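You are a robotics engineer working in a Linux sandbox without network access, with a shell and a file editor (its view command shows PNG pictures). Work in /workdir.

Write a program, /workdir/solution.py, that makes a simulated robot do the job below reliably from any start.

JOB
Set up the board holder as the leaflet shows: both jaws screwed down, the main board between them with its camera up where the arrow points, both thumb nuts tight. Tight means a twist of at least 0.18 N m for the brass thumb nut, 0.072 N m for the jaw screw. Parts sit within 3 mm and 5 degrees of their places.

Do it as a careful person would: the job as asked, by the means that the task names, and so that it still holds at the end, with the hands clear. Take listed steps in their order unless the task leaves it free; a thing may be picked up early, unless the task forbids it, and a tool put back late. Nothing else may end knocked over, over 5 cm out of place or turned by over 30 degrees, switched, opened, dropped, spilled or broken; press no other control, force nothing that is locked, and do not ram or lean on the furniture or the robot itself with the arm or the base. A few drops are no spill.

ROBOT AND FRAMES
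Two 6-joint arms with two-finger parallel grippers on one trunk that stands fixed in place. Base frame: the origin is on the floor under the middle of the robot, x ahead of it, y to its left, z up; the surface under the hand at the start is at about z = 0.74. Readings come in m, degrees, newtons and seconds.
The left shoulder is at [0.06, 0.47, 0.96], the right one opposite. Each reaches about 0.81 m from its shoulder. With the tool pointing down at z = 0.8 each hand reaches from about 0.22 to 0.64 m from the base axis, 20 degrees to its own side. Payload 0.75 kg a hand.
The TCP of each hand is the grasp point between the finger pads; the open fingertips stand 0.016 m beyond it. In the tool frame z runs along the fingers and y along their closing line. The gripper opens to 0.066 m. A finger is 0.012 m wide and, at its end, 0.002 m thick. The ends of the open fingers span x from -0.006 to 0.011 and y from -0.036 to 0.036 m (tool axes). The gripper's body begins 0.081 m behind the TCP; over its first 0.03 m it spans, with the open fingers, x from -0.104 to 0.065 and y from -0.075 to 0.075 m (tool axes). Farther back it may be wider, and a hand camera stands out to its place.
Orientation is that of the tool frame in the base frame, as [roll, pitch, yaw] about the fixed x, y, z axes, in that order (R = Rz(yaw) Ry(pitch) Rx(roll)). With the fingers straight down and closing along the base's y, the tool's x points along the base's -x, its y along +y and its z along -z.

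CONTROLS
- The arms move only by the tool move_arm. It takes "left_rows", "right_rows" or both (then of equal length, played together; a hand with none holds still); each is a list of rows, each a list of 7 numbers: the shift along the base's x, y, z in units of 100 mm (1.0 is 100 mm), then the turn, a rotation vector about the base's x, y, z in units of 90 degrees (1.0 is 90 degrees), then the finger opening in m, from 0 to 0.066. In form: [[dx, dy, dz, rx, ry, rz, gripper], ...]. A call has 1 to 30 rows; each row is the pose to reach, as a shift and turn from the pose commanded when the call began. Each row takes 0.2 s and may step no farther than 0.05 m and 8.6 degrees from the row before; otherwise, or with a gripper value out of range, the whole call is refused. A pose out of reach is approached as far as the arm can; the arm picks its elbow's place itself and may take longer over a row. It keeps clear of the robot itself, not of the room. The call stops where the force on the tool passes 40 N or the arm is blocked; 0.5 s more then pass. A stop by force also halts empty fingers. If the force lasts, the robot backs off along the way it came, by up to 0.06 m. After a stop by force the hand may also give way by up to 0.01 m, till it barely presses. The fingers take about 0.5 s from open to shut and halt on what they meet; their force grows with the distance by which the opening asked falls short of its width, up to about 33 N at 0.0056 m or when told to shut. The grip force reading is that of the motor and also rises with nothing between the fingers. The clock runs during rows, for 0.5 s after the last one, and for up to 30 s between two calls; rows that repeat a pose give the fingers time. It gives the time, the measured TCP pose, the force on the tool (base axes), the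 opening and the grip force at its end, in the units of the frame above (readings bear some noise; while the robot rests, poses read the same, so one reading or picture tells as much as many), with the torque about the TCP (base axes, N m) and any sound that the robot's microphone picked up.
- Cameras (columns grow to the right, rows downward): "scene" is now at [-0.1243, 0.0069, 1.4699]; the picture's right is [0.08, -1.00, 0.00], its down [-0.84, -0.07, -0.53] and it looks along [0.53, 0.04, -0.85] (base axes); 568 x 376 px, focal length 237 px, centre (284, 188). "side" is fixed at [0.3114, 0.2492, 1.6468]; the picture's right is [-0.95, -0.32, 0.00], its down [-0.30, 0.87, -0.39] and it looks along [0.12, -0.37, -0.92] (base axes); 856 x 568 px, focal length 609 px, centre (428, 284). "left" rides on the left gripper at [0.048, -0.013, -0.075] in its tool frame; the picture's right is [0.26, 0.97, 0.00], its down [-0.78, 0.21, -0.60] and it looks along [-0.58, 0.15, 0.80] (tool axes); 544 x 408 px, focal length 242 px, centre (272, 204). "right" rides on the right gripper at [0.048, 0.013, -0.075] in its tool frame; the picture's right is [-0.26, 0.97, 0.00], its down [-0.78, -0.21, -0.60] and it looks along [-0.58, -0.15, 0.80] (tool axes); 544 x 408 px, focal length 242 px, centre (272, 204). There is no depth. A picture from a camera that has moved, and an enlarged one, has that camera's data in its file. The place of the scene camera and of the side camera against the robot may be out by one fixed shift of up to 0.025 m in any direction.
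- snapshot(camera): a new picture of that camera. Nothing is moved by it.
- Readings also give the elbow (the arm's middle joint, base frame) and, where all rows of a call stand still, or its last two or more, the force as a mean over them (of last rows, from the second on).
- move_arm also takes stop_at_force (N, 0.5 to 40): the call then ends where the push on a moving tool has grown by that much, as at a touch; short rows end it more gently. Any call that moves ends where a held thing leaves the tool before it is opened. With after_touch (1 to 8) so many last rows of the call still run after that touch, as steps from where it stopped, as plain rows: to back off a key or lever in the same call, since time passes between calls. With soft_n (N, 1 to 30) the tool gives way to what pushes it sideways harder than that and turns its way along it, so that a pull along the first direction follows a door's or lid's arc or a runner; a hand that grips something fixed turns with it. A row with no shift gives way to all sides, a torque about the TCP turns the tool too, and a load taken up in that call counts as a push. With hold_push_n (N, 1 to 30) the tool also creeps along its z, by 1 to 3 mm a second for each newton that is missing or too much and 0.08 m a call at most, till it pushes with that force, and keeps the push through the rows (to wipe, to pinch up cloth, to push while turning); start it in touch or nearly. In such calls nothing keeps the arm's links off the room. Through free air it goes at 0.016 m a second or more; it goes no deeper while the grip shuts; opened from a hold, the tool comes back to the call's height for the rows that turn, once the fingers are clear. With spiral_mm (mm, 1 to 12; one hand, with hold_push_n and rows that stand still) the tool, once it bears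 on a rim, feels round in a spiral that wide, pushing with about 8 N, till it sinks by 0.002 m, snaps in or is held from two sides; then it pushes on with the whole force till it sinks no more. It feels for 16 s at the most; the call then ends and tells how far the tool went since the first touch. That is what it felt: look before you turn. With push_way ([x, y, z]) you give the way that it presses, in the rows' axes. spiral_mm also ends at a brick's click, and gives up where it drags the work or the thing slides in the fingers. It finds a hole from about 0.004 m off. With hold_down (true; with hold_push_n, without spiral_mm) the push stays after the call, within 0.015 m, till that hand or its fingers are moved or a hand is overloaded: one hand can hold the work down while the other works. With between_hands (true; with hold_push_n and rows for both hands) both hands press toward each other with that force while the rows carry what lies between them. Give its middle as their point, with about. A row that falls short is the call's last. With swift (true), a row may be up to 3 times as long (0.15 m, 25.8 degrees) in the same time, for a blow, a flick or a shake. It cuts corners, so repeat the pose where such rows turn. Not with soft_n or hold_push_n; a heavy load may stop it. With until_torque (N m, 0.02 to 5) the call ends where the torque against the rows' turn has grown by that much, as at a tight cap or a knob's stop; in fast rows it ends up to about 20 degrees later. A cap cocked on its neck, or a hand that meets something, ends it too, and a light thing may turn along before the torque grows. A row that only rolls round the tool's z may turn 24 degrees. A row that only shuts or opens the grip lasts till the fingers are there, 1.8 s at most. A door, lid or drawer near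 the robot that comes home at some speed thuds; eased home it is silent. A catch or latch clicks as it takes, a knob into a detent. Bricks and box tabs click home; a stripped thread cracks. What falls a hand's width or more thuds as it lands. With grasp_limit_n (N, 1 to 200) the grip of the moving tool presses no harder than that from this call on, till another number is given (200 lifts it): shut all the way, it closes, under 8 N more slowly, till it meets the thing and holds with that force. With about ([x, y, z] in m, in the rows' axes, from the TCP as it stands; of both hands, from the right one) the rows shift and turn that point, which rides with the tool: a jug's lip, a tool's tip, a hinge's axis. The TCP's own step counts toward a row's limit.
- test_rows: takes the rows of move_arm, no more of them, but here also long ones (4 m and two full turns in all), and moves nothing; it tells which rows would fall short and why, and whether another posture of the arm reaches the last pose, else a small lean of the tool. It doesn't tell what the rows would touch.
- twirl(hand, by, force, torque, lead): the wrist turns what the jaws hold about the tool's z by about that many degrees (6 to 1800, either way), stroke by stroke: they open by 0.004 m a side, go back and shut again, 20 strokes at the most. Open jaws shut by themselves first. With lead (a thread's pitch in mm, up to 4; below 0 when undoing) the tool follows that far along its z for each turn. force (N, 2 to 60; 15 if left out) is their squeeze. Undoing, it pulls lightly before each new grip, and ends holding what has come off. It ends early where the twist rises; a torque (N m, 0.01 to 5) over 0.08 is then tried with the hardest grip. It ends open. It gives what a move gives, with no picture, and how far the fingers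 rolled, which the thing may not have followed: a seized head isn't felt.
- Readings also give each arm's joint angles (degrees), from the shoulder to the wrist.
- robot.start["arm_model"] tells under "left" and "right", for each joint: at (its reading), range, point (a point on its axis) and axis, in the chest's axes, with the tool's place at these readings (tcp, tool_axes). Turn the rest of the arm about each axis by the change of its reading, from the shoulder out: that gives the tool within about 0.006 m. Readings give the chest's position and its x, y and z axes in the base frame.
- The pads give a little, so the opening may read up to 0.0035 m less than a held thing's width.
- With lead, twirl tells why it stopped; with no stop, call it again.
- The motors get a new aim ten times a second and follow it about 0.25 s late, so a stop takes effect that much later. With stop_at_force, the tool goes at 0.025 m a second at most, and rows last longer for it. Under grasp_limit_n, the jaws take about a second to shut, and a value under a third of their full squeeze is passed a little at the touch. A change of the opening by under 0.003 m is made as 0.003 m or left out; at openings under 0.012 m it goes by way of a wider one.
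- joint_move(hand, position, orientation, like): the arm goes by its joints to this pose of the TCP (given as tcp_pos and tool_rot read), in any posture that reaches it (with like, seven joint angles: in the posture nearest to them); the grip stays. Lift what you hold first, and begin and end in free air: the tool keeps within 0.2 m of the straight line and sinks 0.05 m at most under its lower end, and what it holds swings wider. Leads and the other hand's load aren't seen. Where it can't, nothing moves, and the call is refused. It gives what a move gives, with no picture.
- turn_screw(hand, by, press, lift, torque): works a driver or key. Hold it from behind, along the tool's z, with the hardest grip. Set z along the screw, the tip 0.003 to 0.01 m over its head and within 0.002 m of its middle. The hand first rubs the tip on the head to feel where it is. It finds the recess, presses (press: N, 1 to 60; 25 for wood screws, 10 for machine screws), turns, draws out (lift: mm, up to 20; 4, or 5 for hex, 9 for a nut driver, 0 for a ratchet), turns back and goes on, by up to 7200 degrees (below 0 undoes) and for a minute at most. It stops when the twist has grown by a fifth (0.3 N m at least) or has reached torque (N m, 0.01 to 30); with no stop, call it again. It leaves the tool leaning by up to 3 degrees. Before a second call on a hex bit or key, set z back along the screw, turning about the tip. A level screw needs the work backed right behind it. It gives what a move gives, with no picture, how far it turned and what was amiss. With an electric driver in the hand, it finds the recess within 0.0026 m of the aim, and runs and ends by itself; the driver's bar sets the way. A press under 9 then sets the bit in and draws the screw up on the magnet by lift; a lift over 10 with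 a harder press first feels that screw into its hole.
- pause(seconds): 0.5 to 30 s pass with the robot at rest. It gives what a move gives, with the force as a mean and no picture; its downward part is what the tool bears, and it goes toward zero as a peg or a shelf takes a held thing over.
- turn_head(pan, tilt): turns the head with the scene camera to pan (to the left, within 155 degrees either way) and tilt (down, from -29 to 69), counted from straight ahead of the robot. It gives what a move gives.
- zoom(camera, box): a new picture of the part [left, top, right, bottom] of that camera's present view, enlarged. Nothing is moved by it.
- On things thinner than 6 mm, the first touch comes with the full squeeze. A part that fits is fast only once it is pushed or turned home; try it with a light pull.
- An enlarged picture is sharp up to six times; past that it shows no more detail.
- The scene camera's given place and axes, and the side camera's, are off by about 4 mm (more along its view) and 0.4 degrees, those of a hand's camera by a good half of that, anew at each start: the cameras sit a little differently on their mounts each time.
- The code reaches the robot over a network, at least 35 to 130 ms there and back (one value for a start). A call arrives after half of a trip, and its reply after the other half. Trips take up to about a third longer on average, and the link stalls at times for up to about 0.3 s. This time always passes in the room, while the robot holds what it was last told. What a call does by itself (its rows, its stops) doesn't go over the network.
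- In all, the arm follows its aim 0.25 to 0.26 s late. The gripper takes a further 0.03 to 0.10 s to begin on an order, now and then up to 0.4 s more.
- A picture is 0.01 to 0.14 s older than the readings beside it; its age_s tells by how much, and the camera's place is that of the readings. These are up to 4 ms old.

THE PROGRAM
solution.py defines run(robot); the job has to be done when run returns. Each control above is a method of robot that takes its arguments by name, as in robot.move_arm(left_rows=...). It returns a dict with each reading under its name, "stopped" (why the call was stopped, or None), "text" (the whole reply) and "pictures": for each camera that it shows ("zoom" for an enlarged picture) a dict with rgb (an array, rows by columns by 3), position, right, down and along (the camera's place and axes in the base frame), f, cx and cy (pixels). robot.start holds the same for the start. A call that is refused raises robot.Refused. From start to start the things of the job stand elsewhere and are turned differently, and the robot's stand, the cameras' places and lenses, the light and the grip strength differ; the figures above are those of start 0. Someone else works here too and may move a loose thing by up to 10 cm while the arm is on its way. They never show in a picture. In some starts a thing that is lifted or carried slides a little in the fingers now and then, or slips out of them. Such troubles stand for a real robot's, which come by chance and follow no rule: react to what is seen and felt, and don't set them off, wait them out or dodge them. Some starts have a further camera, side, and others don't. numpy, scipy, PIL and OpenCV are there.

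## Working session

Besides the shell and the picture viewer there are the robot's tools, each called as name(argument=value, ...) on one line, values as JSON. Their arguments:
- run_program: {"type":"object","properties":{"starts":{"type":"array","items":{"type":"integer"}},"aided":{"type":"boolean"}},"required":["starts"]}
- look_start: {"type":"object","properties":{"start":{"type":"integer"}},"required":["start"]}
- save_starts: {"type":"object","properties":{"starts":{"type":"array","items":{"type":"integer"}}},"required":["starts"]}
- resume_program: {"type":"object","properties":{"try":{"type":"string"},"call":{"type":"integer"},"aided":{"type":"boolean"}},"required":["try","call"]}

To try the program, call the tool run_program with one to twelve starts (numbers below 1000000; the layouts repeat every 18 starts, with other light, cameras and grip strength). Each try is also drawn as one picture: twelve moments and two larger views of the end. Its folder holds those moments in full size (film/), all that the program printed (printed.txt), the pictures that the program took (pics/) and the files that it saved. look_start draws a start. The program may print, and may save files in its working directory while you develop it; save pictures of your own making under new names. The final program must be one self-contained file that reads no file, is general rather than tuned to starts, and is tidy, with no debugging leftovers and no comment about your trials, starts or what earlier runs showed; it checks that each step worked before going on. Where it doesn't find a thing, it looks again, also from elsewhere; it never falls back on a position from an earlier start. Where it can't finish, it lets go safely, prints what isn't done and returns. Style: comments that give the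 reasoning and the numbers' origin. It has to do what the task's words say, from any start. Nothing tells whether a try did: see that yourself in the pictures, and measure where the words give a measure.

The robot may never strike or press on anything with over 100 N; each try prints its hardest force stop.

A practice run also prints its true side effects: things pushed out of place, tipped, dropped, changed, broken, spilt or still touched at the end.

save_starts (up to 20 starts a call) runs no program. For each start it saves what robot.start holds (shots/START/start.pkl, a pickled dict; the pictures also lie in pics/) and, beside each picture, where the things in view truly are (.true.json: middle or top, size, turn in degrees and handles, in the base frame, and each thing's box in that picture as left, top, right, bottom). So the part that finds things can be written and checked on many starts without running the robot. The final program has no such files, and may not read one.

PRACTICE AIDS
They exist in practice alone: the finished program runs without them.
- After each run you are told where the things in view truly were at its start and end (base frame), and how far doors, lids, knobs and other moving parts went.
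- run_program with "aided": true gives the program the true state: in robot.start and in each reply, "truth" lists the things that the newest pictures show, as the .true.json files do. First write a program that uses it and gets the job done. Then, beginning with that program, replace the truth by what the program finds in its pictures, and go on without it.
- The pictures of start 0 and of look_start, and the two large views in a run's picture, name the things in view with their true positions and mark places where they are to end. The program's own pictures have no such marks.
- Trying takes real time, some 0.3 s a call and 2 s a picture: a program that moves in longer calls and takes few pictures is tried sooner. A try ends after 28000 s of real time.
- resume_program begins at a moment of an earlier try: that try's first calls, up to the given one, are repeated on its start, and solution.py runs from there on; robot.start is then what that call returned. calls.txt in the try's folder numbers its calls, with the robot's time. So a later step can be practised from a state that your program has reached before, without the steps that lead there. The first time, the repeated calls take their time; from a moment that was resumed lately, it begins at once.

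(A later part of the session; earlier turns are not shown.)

```bash
cd /workdir; cat src/g_plan.py; cat src/f_survey.py
```

```text
# ----------------------------------------------------------------------------------------------
# Planning: which arm takes a part how, so that both ends of its way are in reach and clear
# ----------------------------------------------------------------------------------------------

CARRY = 60.0   # parts travel this high: just over the studs, so that one that slips out falls little
TRUNK = 176.0, 805.0   # test_rows: the robot keeps its grippers ahead of this x, less so above this z
HEADINGS = rad(np.arange(-180, 180, 15))
LEANS = rad([0, 10, 20, 28, 35, 41, 47, -15, -28, -36, -43])


def pinch_pose(x, y, low, high, heading, lean):
    """The tool pose with the fingers' lowest corner at the height low, and with the middle of what
    they cover from there up to high at x, y."""
    R = posture(0, lean)
    root, tip = finger_corners(1, 0, -10), finger_corners(1, 0, TIP[2])
    path = np.array([root[0], tip[0], tip[1], root[1]]) @ R.T
    edge = np.vstack([np.linspace(a, b, 50) for a, b in zip(path, path[1:])])
    bottom = edge[:, 2].min()
    covered = edge[edge[:, 2] < bottom + 0.7 * (high - low), 0]
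    return flat(x, y, low, heading) @ frame(R, (-(covered.min() + covered.max()) / 2, 0, -bottom))


class Grasp:
    """The tool's pose on a part, the part's width there, the opening to come in with, and a cost."""

    def __init__(self, pose, width, opening, cost=0.0):
        self.pose, self.width, self.opening, self.cost = pose, width, opening, cost


@functools.lru_cache(None)
def grasps(shape):
    quarters = [(k * np.pi / 2, k % 2) for k in range(4)]
    if shape is JAW:
        # By its upper half, to stay over the rails. Reach is gained by taking it off its middle.
        ways = [(0, 0)] + [(lean, back) for lean in [*LEANS[1:], *rad([51, 55])] for back in (0, 10, 18, 24)]
        return [Grasp(flat(0, 0, 0, heading) @ pinch_pose(-back * np.sign(lean), 0, 6, JAW_HIGH, 0, lean),
                      60 - 2 * odd, OPEN, (back / 20) ** 4 + back / 40 - 0.3 * odd)
                for heading, odd in quarters for lean, back in ways]
    if shape is BOARD:   # by its camera block, since the sheet is too thin to pinch off the mat
        return [Grasp(pinch_pose(30, 0, 1, 4.2, heading, lean), 16, 26 - 2 * odd, 0.8 * odd + (lean / 0.6) ** 2)
                for heading, odd in quarters for lean in LEANS]
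    if shape is NUT:
        return [Grasp(pinch_pose(0, 0, 5, NUT_HIGH, 0, lean), 2 * NUT_R, 40) for lean in LEANS]
    if shape is DRIVER:
        # The first hold is the one to work with: 40 degrees off its axis is the least that keeps the gripper
        # off the mat, and the camera still sees the tip. The rest only carry it; rolled, they clear the trunk.
        ways = [Grasp(frame(posture(0, rad(40)), UP * 65) @ shift(*UP * 12 - TIP), 34.5, 50)]
        for lean, roll in [(lean, 0) for lean in (-20, 0, 20, 38)] + [(lean, roll) for lean in (0, 25) for roll in (-30, -20, 20, 30)]:
            for heading in (0, np.pi):
                pose = frame(exp([rad(roll), 0, 0]) @ posture(heading, rad(lean)), (-3, 0, TABLE + 16.5))
                ways.append(Grasp(inv(laid(0, 0, 0)) @ pose @ shift(*UP * (10 - abs(roll) / 5) - TIP), 35, 45, abs(roll) / 15))
        return ways
    ways = [Grasp(frame(posture(0, lean), UP * (SHANK + 1.5)) @ shift(*UP * 4 - TIP), 2 * HEAD_R, 19) for lean in LEANS]
    # One that lies has to be taken at a slant, from behind its head, if it is to be set upright. The
    # other holds, by the head or by the shank, only serve to lay it down where that can be done.
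    down = lying(0, 0, 0)
    for along, radius, leans in ((SHANK + 1.5, HEAD_R, (0, 20, 34, 38, 42, 46)), (7, SHANK_R, (-15, 0, 15))):
        for heading, lean in [(np.pi, lean) for lean in leans] + [(0, lean) for lean in leans if lean < 30]:
            pose = pinch_pose(carry(down, UP * along)[0], 0, TABLE + 0.2, TABLE + 2 * radius, heading, rad(lean))
            ways.append(Grasp(inv(down) @ pose, 2 * radius, 2 * radius + 10, 1.0 * (lean < 30)))
    return ways


def aliases(shape, pose):
    """The poses that a round part might as well be said to have."""
    if shape not in (NUT, SCREW, DRIVER):
        return [pose]
    if tilt_of(pose) < 0.5:
        return [flat(*pose[:3, 3], heading) for heading in HEADINGS]
    axis = pose[:3, 2]
    level = unit(np.cross(UP, axis))
    return [frame(np.c_[np.cross(k * level, axis), k * level, axis], pose[:3, 3]) for k in (1, -1)]


class Seat:
    """Where a part is to go. Its point meets the mouth of the seat so far (entry) over its final
    pose. The mouth belongs to the guide; a seat on the mat has none. A screw may be let go well inside
    its hole: it slides down the rest (slack) by itself."""

    def __init__(self, shape, pose, guide=None, entry=0.0, point=(0, 0, 0), cost=0.0):
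        self.pose, self.guide, self.entry, self.point, self.cost = pose, guide, entry, np.array(point, float), cost
        self.slack = 6.0 if shape is SCREW and guide else 0.0
        self.poses = aliases(shape, lifted(pose, self.slack))


class Planner(Surveyor):
    mishaps = ()   # the arm and the pose of each failed try at the present step

    def room(self, T, opening, but=None):
        """How near the fingers, and how near the rest of the gripper, come to anything."""
        solids = gripper(round(opening))
        fingers, body = solids[0:3:2], solids[1:4:2] + solids[4:]
        tips, floor = lowest(fingers, T), TABLE
        if but in self.loose and norm((but.pose - T)[:2, 3]) < 90:   # where it seems sunk into the mat, so is the mat
            floor = np.clip(lowest(but.shape.solids, but.pose), TABLE - 4, TABLE)
        near, far = 6.0 if tips > floor - 0.5 else 0.0, min(20.0, lowest(body, T) - floor)
        for thing in self.things:
            if thing is not but and far > 0:
                beside = [s for s in thing.shape.solids if carry(thing.pose, s.points)[:, 2].max() > tips + 0.5]
                near = clearance(fingers, T, beside, thing.pose, near)
                far = clearance(body, T, thing.shape.solids, thing.pose, far)
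        return near, far

    def effort(self, arm, T, opening, thing, quick=False):
        """What it costs to work at T: strain, lean, a grazing view of the fingertips, a posture
        that has failed here before, and little room."""
        q = arm.outline(T)
        cost = arm.strain(q)
        if cost < np.inf:
            sight = deg(np.arcsin(unit(carry(T, arm.eye[:3, 3]) - carry(T, TIP))[2]))
            cost += 0.2 * arm.strain(arm.outline(lifted(T, CARRY))) + (1 + T[2, 2]) * 4 + short(sight, 40, 16)
            if thing.shape is SCREW and carry(T, TIP)[2] > TABLE + 12:
                # Seen from straight above, its head hides its tip; seen side on, its swing doesn't show.
                cost += short(90 - sight, 22, 6) + short(sight, 20, 3)
            cost += sum(2.5 for failed, F in self.mishaps if failed is arm and norm((F - T)[:2, 3]) < 60
                        and np.trace(F[:3, :3].T @ T[:3, :3]) > 1 + 2 * np.cos(rad(25)))
        if cost < np.inf and T[0, 3] < TRUNK[0] + 230:   # the robot goes by its own readings here
            x, _, z = carry(arm.chain(q)[0], np.vstack([solid.points for solid in gripper(round(opening))])).T
            ahead = (x - TRUNK[0] + np.maximum(z - TRUNK[1], 0) / 2).min()
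            cost += np.inf if ahead < 0 else short(ahead, 34, 10)
        if cost < np.inf and not quick:
            near, far = self.room(T, opening, thing)
            near = 6.0 if thing.shape is BOARD else near   # these fingers stay within its outline
            cost += np.inf if near < 0.7 or far < 3 else short(near, 5, 2) + short(far, 16, 5)
        return cost

    def cheapest(self, arm, grasp, thing, poses, extras=0.0, quick=False):
        """The least cost of having a part at one of these poses in this grasp, and which pose that is."""
        extras, best = np.broadcast_to(extras, len(poses)), (np.inf, 0)
        rough = extras + [self.effort(arm, pose @ grasp.pose, grasp.opening, thing, True) for pose in poses]
        for k in np.argsort(rough):
            if rough[k] >= best[0]:
                break
            cost = rough[k] if quick else extras[k] + self.effort(arm, poses[k] @ grasp.pose, grasp.opening, thing)
            best = min(best, (cost, k))
        return best

    def options(self, thing, poses, among=None, quick=False):
        """That for each arm and grasp that can have the part there."""
        ways = {key: self.cheapest(*key, thing, poses, quick=quick)
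                for key in among or [(arm, grasp) for arm in self.arms for grasp in grasps(thing.shape)]}
        return {key: way for key, way in ways.items() if way[0] < np.inf}

    @staticmethod
    def pair(take, put):
        """The cheapest way from one table of options to another: cost, arm, grasp and alias."""
        return min([(take[key][0] + put[key][0] + key[1].cost, *key, take[key][1]) for key in take if key in put],
                   key=lambda way: way[0], default=(np.inf, None, None, 0))

    def way_in(self, arm, seat, among=None):
        """The best way to seat the part as it sits in the fingers: its cost, the seat's pose that it
        goes by, and the part's. That may tilt a little, since the part can swing between the pads
        and rights itself once it is let go; on the mat a screw may even be left to topple."""
        thing, ways = arm.held, []
        step = rad((2.0, 4.0, 7.0, 30.0)[2 * (seat.guide is None) + (thing.shape is SCREW)])
        for pose in among or seat.poses:
            for k in np.arange(-3, 3.1, 0.25 if thing.shape is DRIVER else 1):
                tilted = swung(pose, (pose @ inv(arm.hold))[:3, 1] * k * step, carry(pose, seat.point))
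                rise = 0.0 if seat.guide else TABLE - lowest(thing.shape.solids, tilted)
                ways.append((2.0 * k * k, pose, lifted(tilted, rise)))
        extras, poses, tilted = zip(*ways)
        cost, k = self.cheapest(arm, Grasp(inv(arm.hold), arm.width, arm.opening), thing, tilted, extras)
        return cost, poses[k], lifted(tilted[k], -seat.slack)

    def spots(self, thing, apart):
        """Places on the mat with room for a part, those first that lie between the arms."""
        radius, found = thing.shape.solids[0].radius, []
        mat = cv2.erode(self.chart.mat, disc(max(radius + 5, 30)))
        solids = [(s, inv(other.pose)) for other in self.things if other is not thing for s in other.shape.solids]
        for xy in corners(np.arange(250, 620, 10), np.arange(-260, 261, 10), (TABLE + 2,)):
            free = min(s.distance(carry(back, xy)) for s, back in solids) - radius
            if mat[Chart.cells(xy[:2])] and free > 0:
                found.append((norm(xy[:2] - (400, 0)) - 8 * min(free, 30), xy[:2]))
        spots = []
        for _, xy in sorted(found, key=lambda entry: entry[0]):
            if all(norm(xy - other) > apart for other in spots):
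                spots.append(xy)
        return spots[:round((180 / apart) ** 2)]

    def halts(self, thing):
        """Seats at which a part may be put down to be taken anew, by the other hand if need be."""
        shape, seats = thing.shape, []
        for x, y in self.spots(thing, 28 if shape is DRIVER else 42):   # its slanting hold fits in few places
            for yaw in {NUT: (0,), DRIVER: HEADINGS}.get(shape, HEADINGS[::2]):
                pose = {SCREW: lying, DRIVER: laid}[shape](x, y, yaw) if shape in (SCREW, DRIVER) else flat(x, y, TABLE, yaw)
                free = min(clearance(shape.solids[:3 if shape is DRIVER else 1], pose, other.shape.solids, other.pose, 25)
                           for other in self.things if other is not thing)
                seats += [Seat(shape, pose, cost=3 + 2 * (shape is SCREW) + short(free, 25, 12))] * bool(free > 8)
        for jaw in self.fitted if shape is SCREW else ():
            if jaw.shape is JAW and not self.screw_in(jaw, thing):
                seats.append(self.hole(jaw, 3))
        return seats

    def screw_in(self, jaw, but=None):
        mouth = carry(jaw.pose, (HOLE_X - JAW_X, 0, JAW_HIGH))
        return any(thing.shape is SCREW and thing is not but and norm(thing.middle - mouth) < 12 for thing in self.things)

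    def hole(self, jaw, cost=0.0):
        """A screw slides down its hole till its tip is 0.8 into the plate."""
        x = np.sign((inv(self.holder.pose) @ jaw.pose)[0, 3]) * HOLE_X
        return Seat(SCREW, self.holder.pose @ shift(x, 0, PLATE - 0.8), jaw, JAW_HIGH + 0.8, cost=cost)

    def plan(self, things, seat):
        """The part to take and the first leg of its way to the seat: arm, grasp, alias and seat."""
        ways, further = [], 30 if any(arm.held for arm in self.arms) else 80   # what a second halt is taken to cost
        for thing in things:
            work = grasps(thing.shape)[0]   # only the driver is ever in hand already, and then in this hold
            take = ({(arm, work): (0.0, 0) for arm in self.arms if arm.held}
                    or self.options(thing, aliases(thing.shape, thing.pose)))
            put = ({(arm, work): self.stance(arm, thing, inv(work.pose), seat) for arm in self.arms}
                   if thing.shape is DRIVER and seat.guide else self.options(thing, seat.poses))
            cost, *leg = self.pair(take, put)
            ways.append((cost, thing, *leg, seat, take, {key: way for key, way in put.items() if way[0] < np.inf}))
        for _, thing, *_, take, put in list(ways) if min(way[0] for way in ways) > 7 else ():
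            def through(halt, quick):
                there = self.options(thing, halt.poses, {**take, **put}, quick)
                cost, *leg = self.pair(take, there)
                return cost + halt.cost + min(self.pair(there, put)[0], further), thing, *leg, halt
            halts = sorted(self.halts(thing) if put else [], key=lambda halt: through(halt, True)[0])
            for count, halt in enumerate(halts):   # the quick costs are the least that the full ones can be
                best = min(way[0] for way in ways)
                if count > 40 + len(halts) / 8 or through(halt, True)[0] >= best:
                    break
                if best > further or self.options(thing, halt.poses, put):
                    ways.append(through(halt, False))
        best = min(ways, key=lambda way: way[0])
        if best[0] == np.inf:
            self.doubts += [thing.middle for thing in things] * 2
            raise Trouble("no hand can take it there")
        self.note("plan", best[0], best[2].side, best[3].width, best[5] is seat)
        return best[1:6]

    def arcs(self, arm, thing, pose, opening, step, lengths):
        """The cost, length and first and last heading of each clockwise arc, so many steps long, through
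        which the arm can take the hand; pose gives the hand's pose for a heading."""
        headings = rad(np.arange(360, 0, -step))
        poses = [pose(heading) for heading in headings]
        costs = np.array([self.effort(arm, T, opening, thing) for T in poses] * 2)
< truncated lines 241-366 >
...r > 0.2, (2 * g - r - b > 0.13) & (g > b), (r - g > 0.2) & (g - b < 0.1),
            (light > 1.08) & (np.abs(r - b) < 0.1), light < 0.62))
        self.glint = np.abs(light - cv2.medianBlur(cv2.medianBlur(light, 5), 5)) * inside

    @staticmethod
    def largest(mask):
        _, labels, stats, _ = cv2.connectedComponentsWithStats(opened(mask, 4).astype(np.uint8))
        if len(stats) < 2:
            raise Trouble("the mat isn't in view")
        return labels == 1 + stats[1:, cv2.CC_STAT_AREA].argmax()

    @staticmethod
    def cells(xy):
        """The rows and columns of points of the chart."""
        return tuple(((xy - [AREA[0][0], AREA[1][0]]) / CELL).round().astype(np.int32).T[::-1])

    def patches(self, mask, least, most, close=0.0, upon=()):
        """The x, y of the pixels of each patch with an area in this range, the largest first. What
        known things cover is left out, but for those that a part may lie upon."""
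        for thing, covered in self.covers:
            mask = mask if thing in upon else mask & ~covered
        mask = cv2.morphologyEx((mask & self.open).astype(np.uint8), cv2.MORPH_CLOSE, disc(close))
        _, labels, stats, _ = cv2.connectedComponentsWithStats(mask)
        areas = stats[:, cv2.CC_STAT_AREA] * CELL ** 2
        return [np.argwhere(labels == k)[:, ::-1] * CELL + [AREA[0][0], AREA[1][0]]
                for k in np.argsort(-areas) if k and least < areas[k] < most]

    def raised(self, xy, z):
        """Where points of the chart truly are if they lie at the height z."""
        eye = self.view.camera[:3, 3]
        return eye[:2] + (xy - eye[:2]) * (eye[2] - z) / (eye[2] - self.level)

    def cover(self, thing, margin):
        """Takes what a known thing hides out of the search."""
        mask = np.zeros(self.open.shape, np.uint8)
        for solid in thing.shape.solids:
            xy = cast(self.view.camera[:3, 3], carry(thing.pose, solid.points), self.level)
            cv2.fillConvexPoly(mask, cv2.convexHull(np.column_stack(self.cells(xy)[::-1])), 1)
        self.covers.append((thing, cv2.dilate(mask, disc(margin)) > 0))


def extent(xy):
    """The middle of a patch and the bearing of its long sides."""
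    box = cv2.boxPoints(cv2.minAreaRect(xy.astype(np.float32)))
    along = max(box[1] - box[0], box[2] - box[1], key=norm)
    return box.mean(0), np.arctan2(along[1], along[0])


class Surveyor(Bench):
    def __init__(self, robot):
        super().__init__(robot)
        self.leaflet = self.chart = None
        self.before = {}   # for each shape, the head's chart from before such a part was first lifted
        self.origins = {}   # and where that part lay
        self.doubts = []   # where finds have come to nothing in the present step

    def trusted(self, thing):
        return sum(norm(thing.middle - point) < 15 for point in self.doubts) < 2

    def overview(self, pan, tilt):
        self.call("turn_head", pan=pan, tilt=tilt)
        self.head = self.shoot("scene", None)
        return Chart(self.picture(None, np.array([450, -40, TABLE]), 700))

    def find_holder(self, chart):
        """The holder is the dark plate with an orange arrow on it. Its fit also tells how far the
        head's camera is off in height; its place then defines the frame that all else goes by."""
        around = cv2.blur(chart.dark.astype(np.float32), (30, 30)) > 0.5
        for xy in chart.patches(chart.gold & around, 120, 700):
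            x, y = chart.raised(xy.mean(0), TABLE + PLATE)
            holder, view = Thing(HOLDER, None), self.picture(None, np.array([x, y, TABLE]), 220)
            guesses = [flat(x, y, TABLE, yaw) for yaw in rad(np.arange(0, 360, 10))]
            seen = self.recognise(view, holder, guesses, (10, 10, 15), (0.007, 0.007, 0.1))
            if seen.good:
                self.head_shift = shift(z=TABLE - seen.place[2, 3]) @ self.head_shift
                self.holder = Thing(HOLDER, flat(*seen.place[:2, 3], TABLE, yaw_of(seen.place)))
                return True
        return False

    def find_leaflet(self, chart):
        """The leaflet is the big white patch behind the holder; its near edge stands on the bench."""
        for xy in chart.patches(opened(chart.white, 2), 1e4, 1e6, 6):
            hull = cv2.approxPolyDP(cv2.convexHull(xy.astype(np.float32)), 6, True)[:, 0]
            a, b = max(zip(hull, np.roll(hull, -1, 0)), key=lambda e: e[0][1] - e[1][1] - abs(e[0][0] - e[1][0]))
            a, b = chart.raised(np.array([a, b]), TABLE)
            if norm(a - b) > 150 and abs((a + b)[1] / 2 - self.holder.pose[1, 3]) < 250:
                s, half = Shape(), norm(a - b) / 2 + 5
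                back, top = LEAFLET_HIGH * np.sin(LEAFLET_LEAN), LEAFLET_HIGH * np.cos(LEAFLET_LEAN)
                s.solids.append(Solid([[x, y, z] for x, z in ((-3, 0), (back, top), (back + 40, 0)) for y in (-half, half)]))
                self.leaflet = Thing(s, flat(*(a + b) / 2, TABLE, np.arctan2(b[0] - a[0], a[1] - b[1])))
                return True
        return False

    def silhouette(self, view, thing, span):
        """Seeks a lying screw within span mm. Its edges hardly show against the grey, but it is
        rough with thread and highlights where the mat and its shadows are smooth."""
        middle, eye = carry(thing.pose, UP * (SHANK + HEAD) / 2), view.camera[:3, 3]
        cell = max(0.3, 0.8 * norm(middle - eye) / view.f)
        n, steps = round(20 / cell), np.arange(-span - 20, span + 20, cell)
        x, y = np.meshgrid(middle[0] + steps, middle[1] + steps)
        P = carry(inv(view.camera), np.stack([x, y, 0 * x + middle[2]], -1))
        shown = view.shows(P.reshape(-1, 3), self.hiders(view, thing)).reshape(x.shape)
        shown = cv2.erode(shown.astype(np.uint8), np.ones((5, 5))) > 0
        light = np.log(view.colour(view.pixel(P)).sum(-1) + 60)
        levels = np.clip((light - 4.5) * 110, 0, 255).astype(np.uint8)
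        # Of the two measures, the median's is blind to straight edges and the mean's to broad patches.
        detail = np.minimum(*(cv2.GaussianBlur(np.abs(rest), (0, 0), 0.8) for rest in (
            light - cv2.GaussianBlur(light, (0, 0), 1.0), (levels - 1.0 * cv2.medianBlur(levels, 7)) / 110)))
        grain = 2 * np.median(detail)
        detail = cv2.morphologyEx(detail, cv2.MORPH_CLOSE, np.ones((5, 5)))
        rough = np.float32((np.clip((detail - grain - 0.003) / (grain + 0.004), 0, 1) - 0.5) * shown)
        fits = []
        for yaw in rad(np.arange(0, 360, 5)):
            inside = np.zeros((2 * n + 1,) * 2, np.uint8)
            for solid in SCREW.solids:
                xy = cast(eye, carry(lying(*middle[:2], yaw, middle[2]), solid.points), middle[2]) - middle[:2]
                cv2.fillConvexPoly(inside, cv2.convexHull(np.int32(xy / cell + n + 0.5)), 1)
            inside = cv2.dilate(inside, np.ones((3, 3)))
            around = cv2.dilate(inside, disc(3 * CELL / cell))
            _, score, _, (column, row) = cv2.minMaxLoc(
                cv2.matchTemplate(rough, np.float32((4.0 * inside - 2.0 * around) / around.sum()), cv2.TM_CCORR))
            fits.append(Fit(lying(x[0, column + n], y[row + n, 0], yaw, middle[2]), share=score))
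        seen = max(fits, key=lambda seen: seen.share)
        seen.view, seen.place, seen.good = view, seen.pose, seen.share > 0.6
        return seen

    @staticmethod
    def guesses(shape, chart, xy):
        """Poses to start a fit from, for a patch; and by how many mm and radians they may be off."""
        middle, bearing = extent(xy)
        x, y = chart.raised(middle, TABLE + {SCREW: 4, DRIVER: 17}.get(shape, shape.solids[0].middle[2]))
        round_about, level = rad(np.arange(0, 360, 15)), ((5, 5, 2), (0.01, 0.01, 0.15))
        if shape is JAW:
            return [flat(x, y, TABLE, yaw) for yaw in round_about], *level
        if shape is DRIVER:   # the patch takes in its collar and some shadow
            return [laid(x, y, yaw) @ shift(z=z) for yaw in rad(np.arange(0, 360, 9)) for z in (5, 11)], *level
        if shape is BOARD:   # flat on the mat, on its rest, or propped up against that
            return [flat(*chart.raised(middle, TABLE + z), TABLE + z, bearing + yaw) @ frame(exp([rad(roll), 0, 0]))
                    for yaw in (0, np.pi) for z, roll in ((0, 0), (REST_HIGH, 0), (7, 17), (7, -17))], (6, 6, 4), (0.15,) * 3
        if shape is SCREW:
            return [lying(x, y, bearing)], *level
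        return [flat(x + dx, y, TABLE, bearing + yaw) for dx in (-5, 0, 5)
                for yaw in ((-0.15, 0, 0.15) if shape is BLOCK else (0,))], *level

    def tumbles(self, shape, chart, xy):
        """The same for a part that has fallen on or against the holder."""
        middle, centre = extent(xy)[0], shape.solids[0].middle
        half = {SCREW: 3.7, DRIVER: 17}.get(shape, centre[2])
        for z in np.arange(TABLE + DECK + 12, TABLE + half, -1):   # along the ray till it would rest on something
            point = np.r_[chart.raised(middle, z), z]
            if any(solid.distance(carry(inv(thing.pose), point)) < half
                   for thing in [self.holder, *self.fitted] for solid in thing.shape.solids[:1]):
                break
        if shape is SCREW:   # lying there, or else standing in a hole close by
            holes = [self.holder.pose @ shift(x, 0, PLATE - 0.8) for x in (-HOLE_X, HOLE_X)]
            return [lying(*point[:2], 0, z + 0.5)] + [hole for hole in holes if norm((hole[:3, 3] - point)[:2]) < 15], 1, 0.02
        yaws = (0,) if shape is NUT else rad(np.arange(0, 360, 15))
        tilts = np.vstack([ring(0, 0, 0, rad(tilt), n) for tilt, n in ((0, 1), (15, 5), (32, 8))])
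        rest = laid(0, 0, 0)[:3, :3] if shape is DRIVER else np.eye(3)
        return [frame(exp(tilt) @ exp(UP * yaw) @ rest, point) @ shift(*-centre) for yaw in yaws for tilt in tilts], 6, (0.2,) * 3

    def identify(self, chart, shape, patches, wanted, fallen):
        """Looks closely at each patch; the best fits join the loose things."""
        found = []
        for xy in patches if wanted > 0 else ():
            guesses, mm, turn = (self.tumbles if fallen else self.guesses)(shape, chart, xy)
            thing = Thing(shape, guesses[0], self.holder if fallen else None)
            view = self.picture(chart.view.arm, thing.middle, 150)
            seen = self.recognise(view, thing, guesses[-1:] if shape is SCREW else guesses, mm, turn)
            if shape is SCREW and not (seen.good and tilt_of(seen.place) < 0.2):
                seen = self.silhouette(view, thing, 8)
            thing.pose = seen.place if fallen else self.grounded(seen, shape)
            filled = self.holes(view, thing) if shape is BLOCK else []
            if seen.share > 0.6 and filled is not None:
                found.append((seen.share, thing, filled))
        for _, thing, filled in sorted(found, key=lambda entry: -entry[0]):
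            if wanted and all(norm(thing.middle - other.middle) > 8 for other in self.loose if other.shape is shape):
                self.loose += [thing] + [Thing(SCREW, thing.pose @ shift(x, 0, BLOCK_SEAT), thing) for x in filled]
                chart.cover(thing, 3)
                wanted -= self.trusted(thing)

    @staticmethod
    def grounded(seen, shape):
        """A fit is least sure of the distance: a part on the mat is slid along the line of sight till
        it touches the mat. Only the board may lie higher, on its rest."""
        ray = seen.place[:3, 3] - seen.view.camera[:3, 3]
        low = lowest(shape.solids, seen.place) - TABLE
        floor = REST_HIGH * (shape is BOARD and low > REST_HIGH / 2 and tilt_of(seen.place) < 0.07)
        return shift(*ray * (floor - low) / ray[2]) @ seen.place

    @staticmethod
    def holes(view, block):
        """Which of the block's holes have a screw; None if it has no holes, as the board's rest."""
        def light(x, z):
            P = np.vstack([ring(x, 0, z, r) for r in (0.7, 2, 3.3)])
            return view.colour(view.pixel(carry(inv(view.camera) @ block.pose, P))[None]).sum(-1)
        white, places = np.median(light(0, BLOCK_HIGH)), (-BLOCK_X, BLOCK_X)
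        if all(light(x, BLOCK_HIGH).min() < 0.7 * white for x in places):
            return [x for x in places if (light(x, BLOCK_SEAT + SHANK + HEAD) < 0.8 * white).mean() > 0.2]

    def search(self, chart, shape, fallen=False):
        """Looks for the missing parts of a shape among the patches of their colour and size (in mm2)."""
        upon = [thing for thing in [self.holder, *self.fitted] if thing.shape is not shape] * fallen
        if shape is SCREW:   # a lying one: anything small that stands out from the mat, or is new on the holder
            if fallen and norm(gap(chart.view.camera, self.before[SCREW].view.camera)[3:]) > rad(2):
                return
            odd = np.abs(chart.light - self.before[SCREW].light) if fallen else chart.glint
            patches = [xy for xy in chart.patches(odd > 0.09, 16, 500, 4, upon) if np.ptp(xy, axis=0).max() < 36]
            patches.sort(key=lambda xy: -odd[chart.cells(xy)].sum())
        elif shape is DRIVER:   # its handle is red and black and thick; the trunk may hide half of it
            patches = [xy for xy in chart.patches(opened(chart.red | chart.dark, 6), 400, 6000, 4, upon[1:])
                       if chart.red[chart.cells(xy)].any()]
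        else:   # the board's green is cut up by its shields, so wider gaps are closed
            patches = chart.patches(*{JAW: (chart.blue, 1200, 6000, 6), NUT: (chart.gold, 250, 1500, 2),
                                      BOARD: (chart.green, 1000, 7000, 18), BLOCK: (chart.white, 900, 4500, 6)}[shape], upon)
        missing = COUNT[shape] - sum(thing.shape is shape and self.trusted(thing) for thing in self.fitted + self.loose)
        self.identify(chart, shape, patches[:4], missing, fallen)

    def survey(self, chart, wanted):
        """Finds the loose parts anew, and what else lies about."""
        self.loose = [thing for thing in self.loose if self.mounted(thing) and self.trusted(thing)]
        self.clutter, self.chart = [self.leaflet], chart
        for thing in self.things:
            chart.cover(thing, 3)
        for shape in (JAW, NUT, BOARD, BLOCK) + (DRIVER,) * (wanted is DRIVER):
            self.search(chart, shape)
        # Unless it is wanted, the driver is only in the way: a handle 34 thick with a bright shaft.
        thick = opened(chart.red | chart.dark, 6)
        for xy in chart.patches(chart.red | chart.dark | (chart.glint > 0.12), 400, 6000, 4):
            cells, xy = chart.cells(xy), chart.raised(xy, TABLE + 17)
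            if chart.red[cells].any() and thick[cells].any():
                self.clutter += [prism(xy[thick[cells]], 34), prism(xy, 19)]
        self.clutter += [prism(xy, 11) for xy in chart.patches(chart.white, 150, 3000, 4)]
        for thing in self.clutter:
            chart.cover(thing, 3)
        self.search(chart, SCREW)
```

```bash
cd /workdir; cat src/c_parts.py; cat src/e_bench.py
```

```text
# ----------------------------------------------------------------------------------------------
# The parts and the gripper, measured in close-ups. Each part stands on its own z = 0.
# ----------------------------------------------------------------------------------------------

TABLE = 740.0                  # height of the bench, from the task
PLATE, JAW_HIGH = 13.8, 12.0   # top of the holder's plate; thickness of a jaw
STUD_X, STUD_TOP, HOLE_X = 60.0, 41.0, 88.0
JAW_X = 69.0                   # a seated jaw's middle; its holes lie 9 inward and 19 outward of that
DECK = PLATE + JAW_HIGH        # what the board, the nuts and the screws' heads come to lie on
BRACKET = 4.0                  # height of the jaws' brackets
NUT_R, NUT_HIGH, NUT_START = 14.0, 13.0, 33.0   # it slides down its stud that far before it bites
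SHANK, HEAD, SHANK_R, HEAD_R = 18.0, 4.0, 2.5, 4.5
BLOCK_HIGH, BLOCK_X, BLOCK_SEAT = 16.0, 18.0, 4.4   # the screws' tips stand that high in their block
REST_HIGH = 11.0               # a white block that the board may lie on or lean against
TIP = np.array([2.5, 0.0, 16.0])   # midway between the fingertips, in the tool frame


def holder_shape():
    """The bolted base, with x along its arrow."""
    s = Shape("holder")
    s.solids.append(Solid(corners((-104, 104), (-45, 45), (0, PLATE))))
    for k in (1, -1):
        side, end = np.array([0, k, 0]), np.array([k, 0, 0])
        # The plate's far edge counts only from over 33 degrees up; lower, the rail hides it.
        for y, z, *edge in ((44.9, PLATE, side, DARK, unit(UP + 0.65 * side), side),
                            (44.9, 0, side - UP, DARK, side), (36.65, 17.8, side, LIGHT),
                            (32.4, 17.8, -side, LIGHT, UP, -side)):
            s.line((-97, k * y, z), (97, k * y, z), *edge, n=50)
        for y0, y1 in ((-45, -14), (14, 45)):
            s.line((k * 103.9, y0, PLATE), (k * 103.9, y1, PLATE), end, DARK, UP, end)
            s.line((k * 103.9, y0, 0), (k * 103.9, y1, 0), end - UP, DARK, end)
        s.solids.append(Solid(corners((-100, 100), (k * 32, k * 36.6), (PLATE, 17.8))))
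        s.circle(k * HOLE_X, 0, PLATE, 2.72, DARK)
        s.post(k * STUD_X, 0, 3, PLATE + 2, STUD_TOP - 2, LIGHT, 8)
        s.circle(k * STUD_X, 0, STUD_TOP, 2, ANY, 10)
        s.box(sorted((k * 103, k * 126)), (-12, 12), (0, 3), DARK, crease=None, foot=False, inset=2)
        s.circle(k * 116, 0, 6.4, 4.55, LIGHT)
    s.patch([(-13.6, -4.6), (0, -4.6), (0, -11), (13.85, 0), (0, 11), (0, 4.6), (-13.6, 4.6)], 14.1, WARM)
    s.patch([(82, -44.5), (98.7, -40.9), (82, -37.3)], 14.1, WARM)
    return s


def jaw_shape():
    """A jaw, with x from its brackets toward its screw hole."""
    s = Shape("jaw", 1.5)
    s.box((-29, 29), (-30, 30), (0, JAW_HIGH), BLUE)
    s.circle(STUD_X - JAW_X, 0, JAW_HIGH, 3.5, DARK, 20)
    s.circle(HOLE_X - JAW_X, 0, JAW_HIGH, 2.9, DARK, 20)
    for k in (1, -1):
        s.solids.append(Solid(corners((-26.5, -15), (k * 15.5, k * 27), (JAW_HIGH, JAW_HIGH + BRACKET))))
    return s


def board_shape():
    """The main board, with x toward its camera: the sheet, two shields, camera, chip and socket."""
    s = Shape("board", 1.5)
    s.box((-50, 50), (-22, 22), (0, 1), GREEN, crease=None, inset=3)
    for xs, ys, top, kind in (((-30, -8), (-16, 16), 2.4, BARE), ((-4, 14), (-1, 17), 2.4, BARE),
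                              ((22, 38), (-8, 8), 4.2, DARK), ((-3, 9), (-17, -6), 1.8, DARK),
                              ((-41, -35), (-12, 12), 1.5, DARK)):
        s.box(xs, ys, (1, top), kind, crease=None, foot=kind == DARK)
    return s


def nut_shape():
    s = Shape("thumb nut", rough=0.5)
    # The knurl's ribs reach the full radius; the rims average 0.42 less.
    s.rim(NUT_HIGH, NUT_R - 0.42, 1, WARM, ANY, 56)
    s.rim(0, NUT_R - 0.42, -1, WARM, None, 56)
    s.post(0, 0, NUT_R - 0.1, 0, NUT_HIGH, WARM, 6)
    s.circle(0, 0, NUT_HIGH, 3.28, ANY, 12)
    return s


def screw_shape():
    """A screw, standing on its tip. Bright steel mirrors its surroundings, so any edge counts."""
    s = Shape("screw", rough=0.15)
    s.post(0, 0, SHANK_R, 0.5, SHANK, ANY, 16)
    s.post(0, 0, HEAD_R, SHANK, SHANK + HEAD - 1, ANY, 3)
    s.rim(SHANK, HEAD_R, -1, ANY, None, 20)
    s.circle(0, 0, SHANK + HEAD - 1, HEAD_R, ANY, 20)   # the foot of the chamfer
    s.circle(0, 0, SHANK + HEAD, 3.65, ANY, 20)         # the flat top, round the recess
    s.circle(0, 0, SHANK + HEAD, 2.87, ANY, 20)
    s.rim(0.3, SHANK_R - 0.2, -1, ANY, None, 12)
    return s


def block_shape():
    s = Shape("block", 1.5)
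    s.box((-35, 35), (-14, 14), (0, BLOCK_HIGH), LIGHT, foot=False)
    return s


def driver_shape():
    """The stubby driver, standing on its tip: a black point, and a black handle with a red collar and
    cap, whose section is a rounded square. The bright shaft between them shows no edges."""
    s, circle = Shape("driver", rough=0.45), ring(0, 0, 0, 1, 48)
    square = circle / norm(circle, 2.7, 1, True) * (0.96, 1, 0)
    point = [0, 1.5, 4, 15.5], [0.9, 2.05, 2.95, 2.95]   # heights and half widths
    handle = ([42.9, 44, 46.3, 48.5, 52, 56.4, 60.4, 64.4, 74.4, 85.4, 88.4, 91.4, 93.9, 95.4],
              [9, 12.8, 13.9, 13.3, 12.6, 13.3, 15.1, 16.3, 17, 17.1, 16.7, 14.1, 10, 2.7])
    for section, profile, joints, kinds in ((square, handle, (54.8, 87), (WARM, DARK, WARM)),
                                            (circle[::2], point, (15.5,), (DARK,))):
        zs = np.unique([*joints, *np.arange(profile[0][0], profile[0][-1] + 0.1, 1.5)])
        P = np.interp(zs, *profile)[:, None, None] * section + zs[:, None, None] * UP
        out = s.skin(P, np.array(kinds)[np.searchsorted(joints, zs)])
        for k, way in zip(np.searchsorted(zs, joints), (UP, -UP)):   # where one colour meets the next
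            s.add(P[k], np.cross(UP, out[k]), way, kinds[0], out[k])
    for section, profile, rings in ((square[::4], handle, (56, 66, 87, 93.5)), (square[::6], handle, (44, 56)),
                                    (circle[::8], point, (1.5, 44))):
        s.solids.append(Solid(np.vstack([np.interp(z, *profile) * section + UP * z for z in rings])))
    s.radius = 55.0   # so that close-ups take in the point
    return s


def finger_corners(k, opening, z):
    """Section of a finger at z, down to 26 behind its tip. The pads toe in by 5.8 degrees."""
    t = (TIP[2] - z) / 26
    xs, ys = (-2.5 - 9.45 * t, 7.5 + 4.65 * t), opening / 2 + np.array([-0.2 + 2.65 * t, 1.5 + 12.55 * t])
    return np.array([[xs[i], k * ys[j], z] for i, j in ((0, 0), (1, 0), (1, 1), (0, 1))])


def fingers_shape(opening):
    s = Shape()
    for k in (1, -1):
        tip, root = finger_corners(k, opening, TIP[2]), finger_corners(k, opening, -10)
        faces = unit(np.cross(np.roll(tip, -1, 0) - tip, root - tip))
        faces *= np.sign(((tip - np.r_[tip, root].mean(0)) * faces).sum(1))[:, None]
        for i in range(4):
            a, b = faces[i], faces[i - 1]
            s.line(tip[i], root[i], a + b, DARK, a, b, n=24)
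            s.line(tip[i], root[i], a + b, DARK, b, a, n=24)
            s.line(tip[i], tip[(i + 1) % 4], UP + a, DARK, a, UP, n=3 if i % 2 else 10)
        s.solids.append(Solid(np.r_[tip, root]))
    return s


@functools.lru_cache(None)
def gripper(opening):
    """Fingers with their roots, rail, motor and the two camera housings, in the tool frame."""
    solids = []
    for k in (1, -1):
        ys = k * (opening / 2 + np.array([4.5, 26.5]))
        solids.append(Solid(np.r_[finger_corners(k, opening, TIP[2]), finger_corners(k, opening, -28)]))
        solids.append(Solid(np.r_[finger_corners(k, opening, -26), corners((-28, 24), ys, (-36, -50)),
                                  corners((-20, 20), ys, (-72,))]))
    return solids + [Solid(corners(*box)) for box in (
        ((-24, 24), (-75, 75), (-98, -72)), ((-32, 32), (-30, 30), (-200, -98)),
        ((45, 65), (-24, 24), (-90, -68)), ((-104, -50), (-24, 24), (-125, -81)))]


HOLDER, JAW, BOARD, NUT, SCREW, BLOCK, DRIVER = (make() for make in (
    holder_shape, jaw_shape, board_shape, nut_shape, screw_shape, block_shape, driver_shape))
# ----------------------------------------------------------------------------------------------
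# The bench: what lies where, and looking at it
# ----------------------------------------------------------------------------------------------

AGREE = 0.68   # share of a shape's edges that must show; a right fit has 0.75 to 1, a wrong one 0.5


class Thing:
    def __init__(self, shape, pose, base=None):
        self.shape, self.pose, self.base = shape, pose, base   # base: the thing that it stands in

    @property
    def middle(self):
        return carry(self.pose, self.shape.solids[0].middle)


def reaches(view, mm, distance):
    """Shrinking searches, in pixels, that begin with so many mm at this distance."""
    first = max(4.0, mm * view.f / distance)
    return np.geomspace(first, 2, int(np.log2(first)) + 2).round()


def zoom_box(lens, P, size):
    """The box of a picture that holds so many mm round P (camera axes); None for all of it."""
    scale = np.clip(lens.size[1] / lens.f * P[2] / size, 1, 6)
    half = lens.size / scale / 2
    middle = np.clip(lens.pixel(P), half, lens.size - half)
    return np.r_[middle - half, middle + half].round().astype(int).tolist() if scale > 1.15 else None


class Bench:
    def __init__(self, robot):
        self.robot, self.holder = robot, None
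        self.fitted, self.loose, self.clutter = [], [], []   # on the holder; to be fetched; in the way
        self.arms = [Arm(self, side) for side in ("left", "right")]
        self.head, self.head_shift = None, np.eye(4)

    @property
    def things(self):
        return [self.holder] * bool(self.holder) + self.fitted + self.loose + self.clutter

    def mounted(self, thing):
        return thing.base in [self.holder, *self.fitted]

    def call(self, control, **arguments):
        try:
            reply = getattr(self.robot, control)(**arguments)
        except self.robot.Refused as refusal:
            raise Trouble("a call was refused: %s" % refusal) from None
        for arm in self.arms if "left_tcp_pos" in reply else ():
            arm.read(reply)
        return reply

    def shoot(self, camera, box):
        if box is None:
            return View(self.call("snapshot", camera=camera)["pictures"][camera])
        return View(self.call("zoom", camera=camera, box=box)["pictures"]["zoom"])

    def picture(self, arm, point=None, size=0.0):
        """What a hand's camera sees (or without arm, the head's), enlarged round the point."""
        if arm is None:
            P = carry(inv(self.head_shift @ self.head.told), point)
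            view = self.shoot("scene", zoom_box(self.head, P, size))
            view.told = self.head_shift @ view.told
            return view
        view = self.shoot(arm.side, None if point is None else
                          zoom_box(arm.lens, carry(inv(arm.pose @ arm.eye), point), size))
        view.arm = arm
        view.blockers = [(solid, inv(arm.eye), 0.5) for solid in gripper(round(arm.width))[:4]]
        return view

    def hiders(self, view, but):
        back = inv(view.camera)
        return [(solid, back @ thing.pose, 1.2) for thing in [self.holder, *self.fitted, *self.loose]
                if thing and thing is not but for solid in thing.shape.solids]

    def register(self, view, span=0):
        """Fits the holder in a hand's picture and teaches the arm by it. Tells whether it fitted."""
        arm, place = view.arm, self.holder.pose
        guess, hiders = inv(view.camera) @ place, self.hiders(view, self.holder)
        H = np.kron(np.eye(2), view.camera[:3, :3].T) @ arm.sensitivity(place[:3, 3])
        prior = guess, np.linalg.inv(4 * H @ arm.P @ H.T)
        if span:
            seen = seek(view, HOLDER, guess, span, prior, hiders)
        else:
            seen = fit(view, HOLDER, guess, reaches(view, 3.0, 110), prior, hiders)
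        good = seen.share > AGREE and seen.count > (50 if span else 25)
        if good:
            arm.learn(seen, place)
        return good

    def match(self, view, thing, mm, turn, wide=0.0, axes=None, pose=None):
        """Fits a thing that lies within about so many mm and radians, along and about these axes,
        of where it is thought to be; with wide, it is first sought that many mm around."""
        back, pose = inv(view.camera), thing.pose if pose is None else pose
        guess, hiders = back @ pose, self.hiders(view, thing)
        axes = back @ (shift(*pose[:3, 3]) if axes is None else axes)
        lever = about(guess[:3, 3], axes[:3, 3])
        prior, distance = (guess, lever.T @ spread(mm, turn, axes[:3, :3]) @ lever), max(guess[2, 3], 60)
        if wide:
            seen = seek(view, thing.shape, guess, min(120, wide * view.f / distance), prior, hiders)
        else:
            seen = fit(view, thing.shape, guess, reaches(view, 1.5 * np.max(mm), distance), prior, hiders)
        seen.view, seen.place, seen.good = view, view.camera @ seen.pose, seen.share > AGREE and seen.count > 20
        return seen

    def relocate(self, thing, pose):
        """Moves a thing, and with it what stands in it."""
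        for other in self.loose:
            if other.base is thing:
                other.pose = pose @ inv(thing.pose) @ other.pose
        thing.pose = pose

    def recognise(self, view, thing, guesses, mm, turn, axes=None):
        """The best fit from several guesses at a thing's pose."""
        return max((self.match(view, thing, mm, turn, axes=axes, pose=guess) for guess in guesses), key=Fit.worth)
```

```bash
cd /workdir; sed -n 236,300p src/g_plan.py; sed -n 1,62p src/f_survey.py
```

```text
        """The cost, length and first and last heading of each clockwise arc, so many steps long, through
        which the arm can take the hand; pose gives the hand's pose for a heading."""
        headings = rad(np.arange(360, 0, -step))
        poses = [pose(heading) for heading in headings]
        costs = np.array([self.effort(arm, T, opening, thing) for T in poses] * 2)
        rolls = np.array([arm.outline(T)[5] if cost < np.inf else 0 for T, cost in zip(poses, costs)] * 2)
        for first, heading in enumerate(headings):
            for length in lengths:
                run = slice(first, first + length + 1)
                if costs[run].max() < np.inf and np.abs(np.diff(rolls[run])).max() < 1:
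                    yield (costs[run].mean() + costs[run].max()) / 2, length, heading, heading - rad(length * step)

    def sweep(self, thing, low, high, opening):
        """The arm, lean and falling headings for turning a part: half a turn if the arm allows it.
        A leaning hand has to swing round the part, which makes for shorter strokes."""
        ways = [(cost + 30 / length, arm, lean, *ends) for arm in self.arms for lean in LEANS
                for cost, length, *ends in self.arcs(arm, thing, functools.partial(
                    pinch_pose, *thing.pose[:2, 3], low, high, lean=lean), opening, 10, range(3, 19))]
        if not ways:
            raise Trouble("no hand can turn it")
        best = min(ways, key=lambda way: way[0])
        self.note("sweep", best[0], best[1].side, deg(best[2:]))
        return best[1:]

    def stance(self, arm, driver, hold, seat):
        """The cost of working the driver in this hold, its pose at each heading, and the first and
        last heading. Its blades fit once in a quarter turn, so a stroke has to be longer than that.
        To that end it may tilt a little: away from the shoulder, to keep the wrist bent, or toward
        it, for reach, and then the more (flare) the farther the hand has swung to the side."""
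        tip, ways = seat.pose[:3, 3], [(np.inf, None, 0.0, 0.0)]
        across, bearing = unit(np.cross(tip - arm.shoulder, UP)), np.arctan2(*(tip - arm.shoulder)[1::-1])
        for tilt, flare in rad([(0, 0), (-4, 0), (4, 0), (-7, 0), (7, 0), (10, 0), (0, 8), (0, 16), (3, 12), (3, 20)]):
            def pose(heading, tilt=tilt, flare=flare):
                return frame(exp(across * (tilt + flare * (1 - np.cos(heading - bearing)))), tip) @ flat(0, 0, 0, heading)

            for cost, length, *ends in self.arcs(arm, driver, lambda h: pose(h) @ inv(hold), 36, 5, range(16, 25)):
                tilts = deg([tilt_of(pose(heading)) for heading in np.linspace(*ends, 5)])
                cost += np.mean((tilts / 4) ** 2 + (tilts / 7) ** 4) + (24 - length) ** 2 / 3 + 25 * (length < 20)
                ways.append((cost, pose, *ends))
        return min(ways, key=lambda way: way[0])

    def route(self, arm, T):
        """Joint angles from here to T, with the shoulder raised on the way as far as is needed."""
        def room(q):
            hand = arm.truly(q)[0]
            loads = [(gripper(round(arm.grip if arm.held is None else arm.width)), hand)]
            loads += [(arm.held.shape.solids, hand @ arm.hold)] if arm.held else []
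            return min([lowest(solids, pose) - TABLE for solids, pose in loads]
                       + [clearance(solids, pose, thing.shape.solids, thing.pose, ample + 3)
                          for solids, pose in loads for thing in self.things if thing is not arm.held])

        # The hand sags up to 14 mm from its way where the wrist turns far, as it does to set the driver upright.
        start, end, ample = arm.q, arm.joints(T), 30.0 if arm.held and arm.held.shape is DRIVER else 13.0
        need = min(room(start), room(end), ample + 3) - 3
        along = np.linspace(0, 1, int(np.max(deg(np.abs(end - start)) / (4, 4, 4, 7, 7, 7))) + 3)[1:]
        along = (along + (1 - np.cos(np.pi * along)) / 2) / 2   # gently off and gently to rest
        for lift in rad([0, 4, 8, 11, 14, 22, 32]):
            path = start + np.outer(along, end - start)
            path[:, 1] -= lift * np.sin(np.pi * along) ** 2 / np.maximum(np.sin(np.pi * along), 1e-9) ** 1.3
            if all(room(q) >= need for q in path):
                return list(path)
        raise Trouble("the %s arm finds no free way" % arm.side)

    def note(self, *words, **more):
        pass
# ----------------------------------------------------------------------------------------------
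# The survey: coloured patches in a view from above, each checked by fitting its shape
# ----------------------------------------------------------------------------------------------

AREA = (150.0, 950.0), (-560.0, 480.0)   # the bench in front of the robot, in x and y
CELL = 2.0                               # mm a pixel of the chart
LEAFLET_LEAN, LEAFLET_HIGH = rad(25), 310.0
COUNT = {JAW: 2, SCREW: 2, BOARD: 1, NUT: 2, BLOCK: 1, DRIVER: 1}
LYING = np.arctan((HEAD_R - SHANK_R) / SHANK)   # a lying screw rests on its head's rim and its tip


def disc(mm):
    return cv2.getStructuringElement(cv2.MORPH_ELLIPSE, (2 * round(mm / CELL) + 1,) * 2)


def opened(mask, mm):
    return cv2.morphologyEx(mask.astype(np.uint8), cv2.MORPH_OPEN, disc(mm)) > 0


def prism(xy, high):
    s = Shape()
    hull = np.float32([xy - 1, xy + 1, xy + (1, -1)]).reshape(-1, 2)
    s.solids.append(Solid([[*p, z] for p in cv2.boxPoints(cv2.minAreaRect(hull)) for z in (TABLE, TABLE + high)]))
    return Thing(s, np.eye(4))


def cast(eye, points, z):
    """Where points appear on the level z to an eye."""
    return eye[:2] + (points[:, :2] - eye[:2]) * (eye[2] - z) / np.maximum(eye[2] - points[:, 2:], 30)


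def lying(x, y, toward, z=TABLE + 3.7):
    """The pose of a screw that lies with its middle at x, y and its head toward this bearing."""
    return flat(x, y, z, toward) @ frame(exp([0, np.pi / 2 - LYING, 0])) @ shift(z=-(SHANK + HEAD) / 2)


def laid(x, y, toward):
    """The same for the driver and the middle of its handle. It rests with its tip 6.7 degrees down."""
    return flat(x, y, TABLE + 16.3, toward) @ frame(exp([0, rad(83.3), 0])) @ shift(*-DRIVER.solids[0].middle)


class Chart:
    """A picture redrawn as from straight above. Its colours are counted against the grey mat's,
    fitted as a smooth surface, so that neither the light nor the camera's colour cast matters."""

    def __init__(self, view):
        self.view, self.level, self.covers = view, TABLE + 6, []
        x, y = np.meshgrid(*(np.arange(*ends, CELL) for ends in AREA))
        P = carry(inv(view.camera), np.stack([x, y, 0 * x + self.level], -1))
        self.open = view.shows(P.reshape(-1, 3)).reshape(x.shape)
        shade = np.log(view.colour(view.pixel(P)) + 8)
        u, v = (x - 500) / 400, y / 400
        terms = np.stack([u ** 0, u, v, u * u, u * v, v * v], -1)
        mat = np.median(shade[self.open & (np.abs(x - 460) < 130) & (np.abs(y + 30) < 330)], 0) + 0 * shade
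        for near in (0.16, 0.12, 0.1, 0.1):
            bare = self.largest(self.open & (norm(shade - mat, axis=-1) < near * np.sqrt(3))
                                & (np.ptp(shade - mat, axis=-1) < 0.1))
            mat = terms @ np.linalg.lstsq(terms[bare][::7], shade[bare][::7], rcond=None)[0]
        self.mat = np.zeros(x.shape, np.uint8)
        cv2.fillConvexPoly(self.mat, cv2.convexHull(np.argwhere(bare)[:, ::-1].astype(np.int32)), 1)
        ratio, inside = np.exp(shade - mat), cv2.erode(self.mat, disc(4)) > 0
        r, g, b = np.moveaxis(ratio / ratio.sum(-1, keepdims=True), -1, 0)
```

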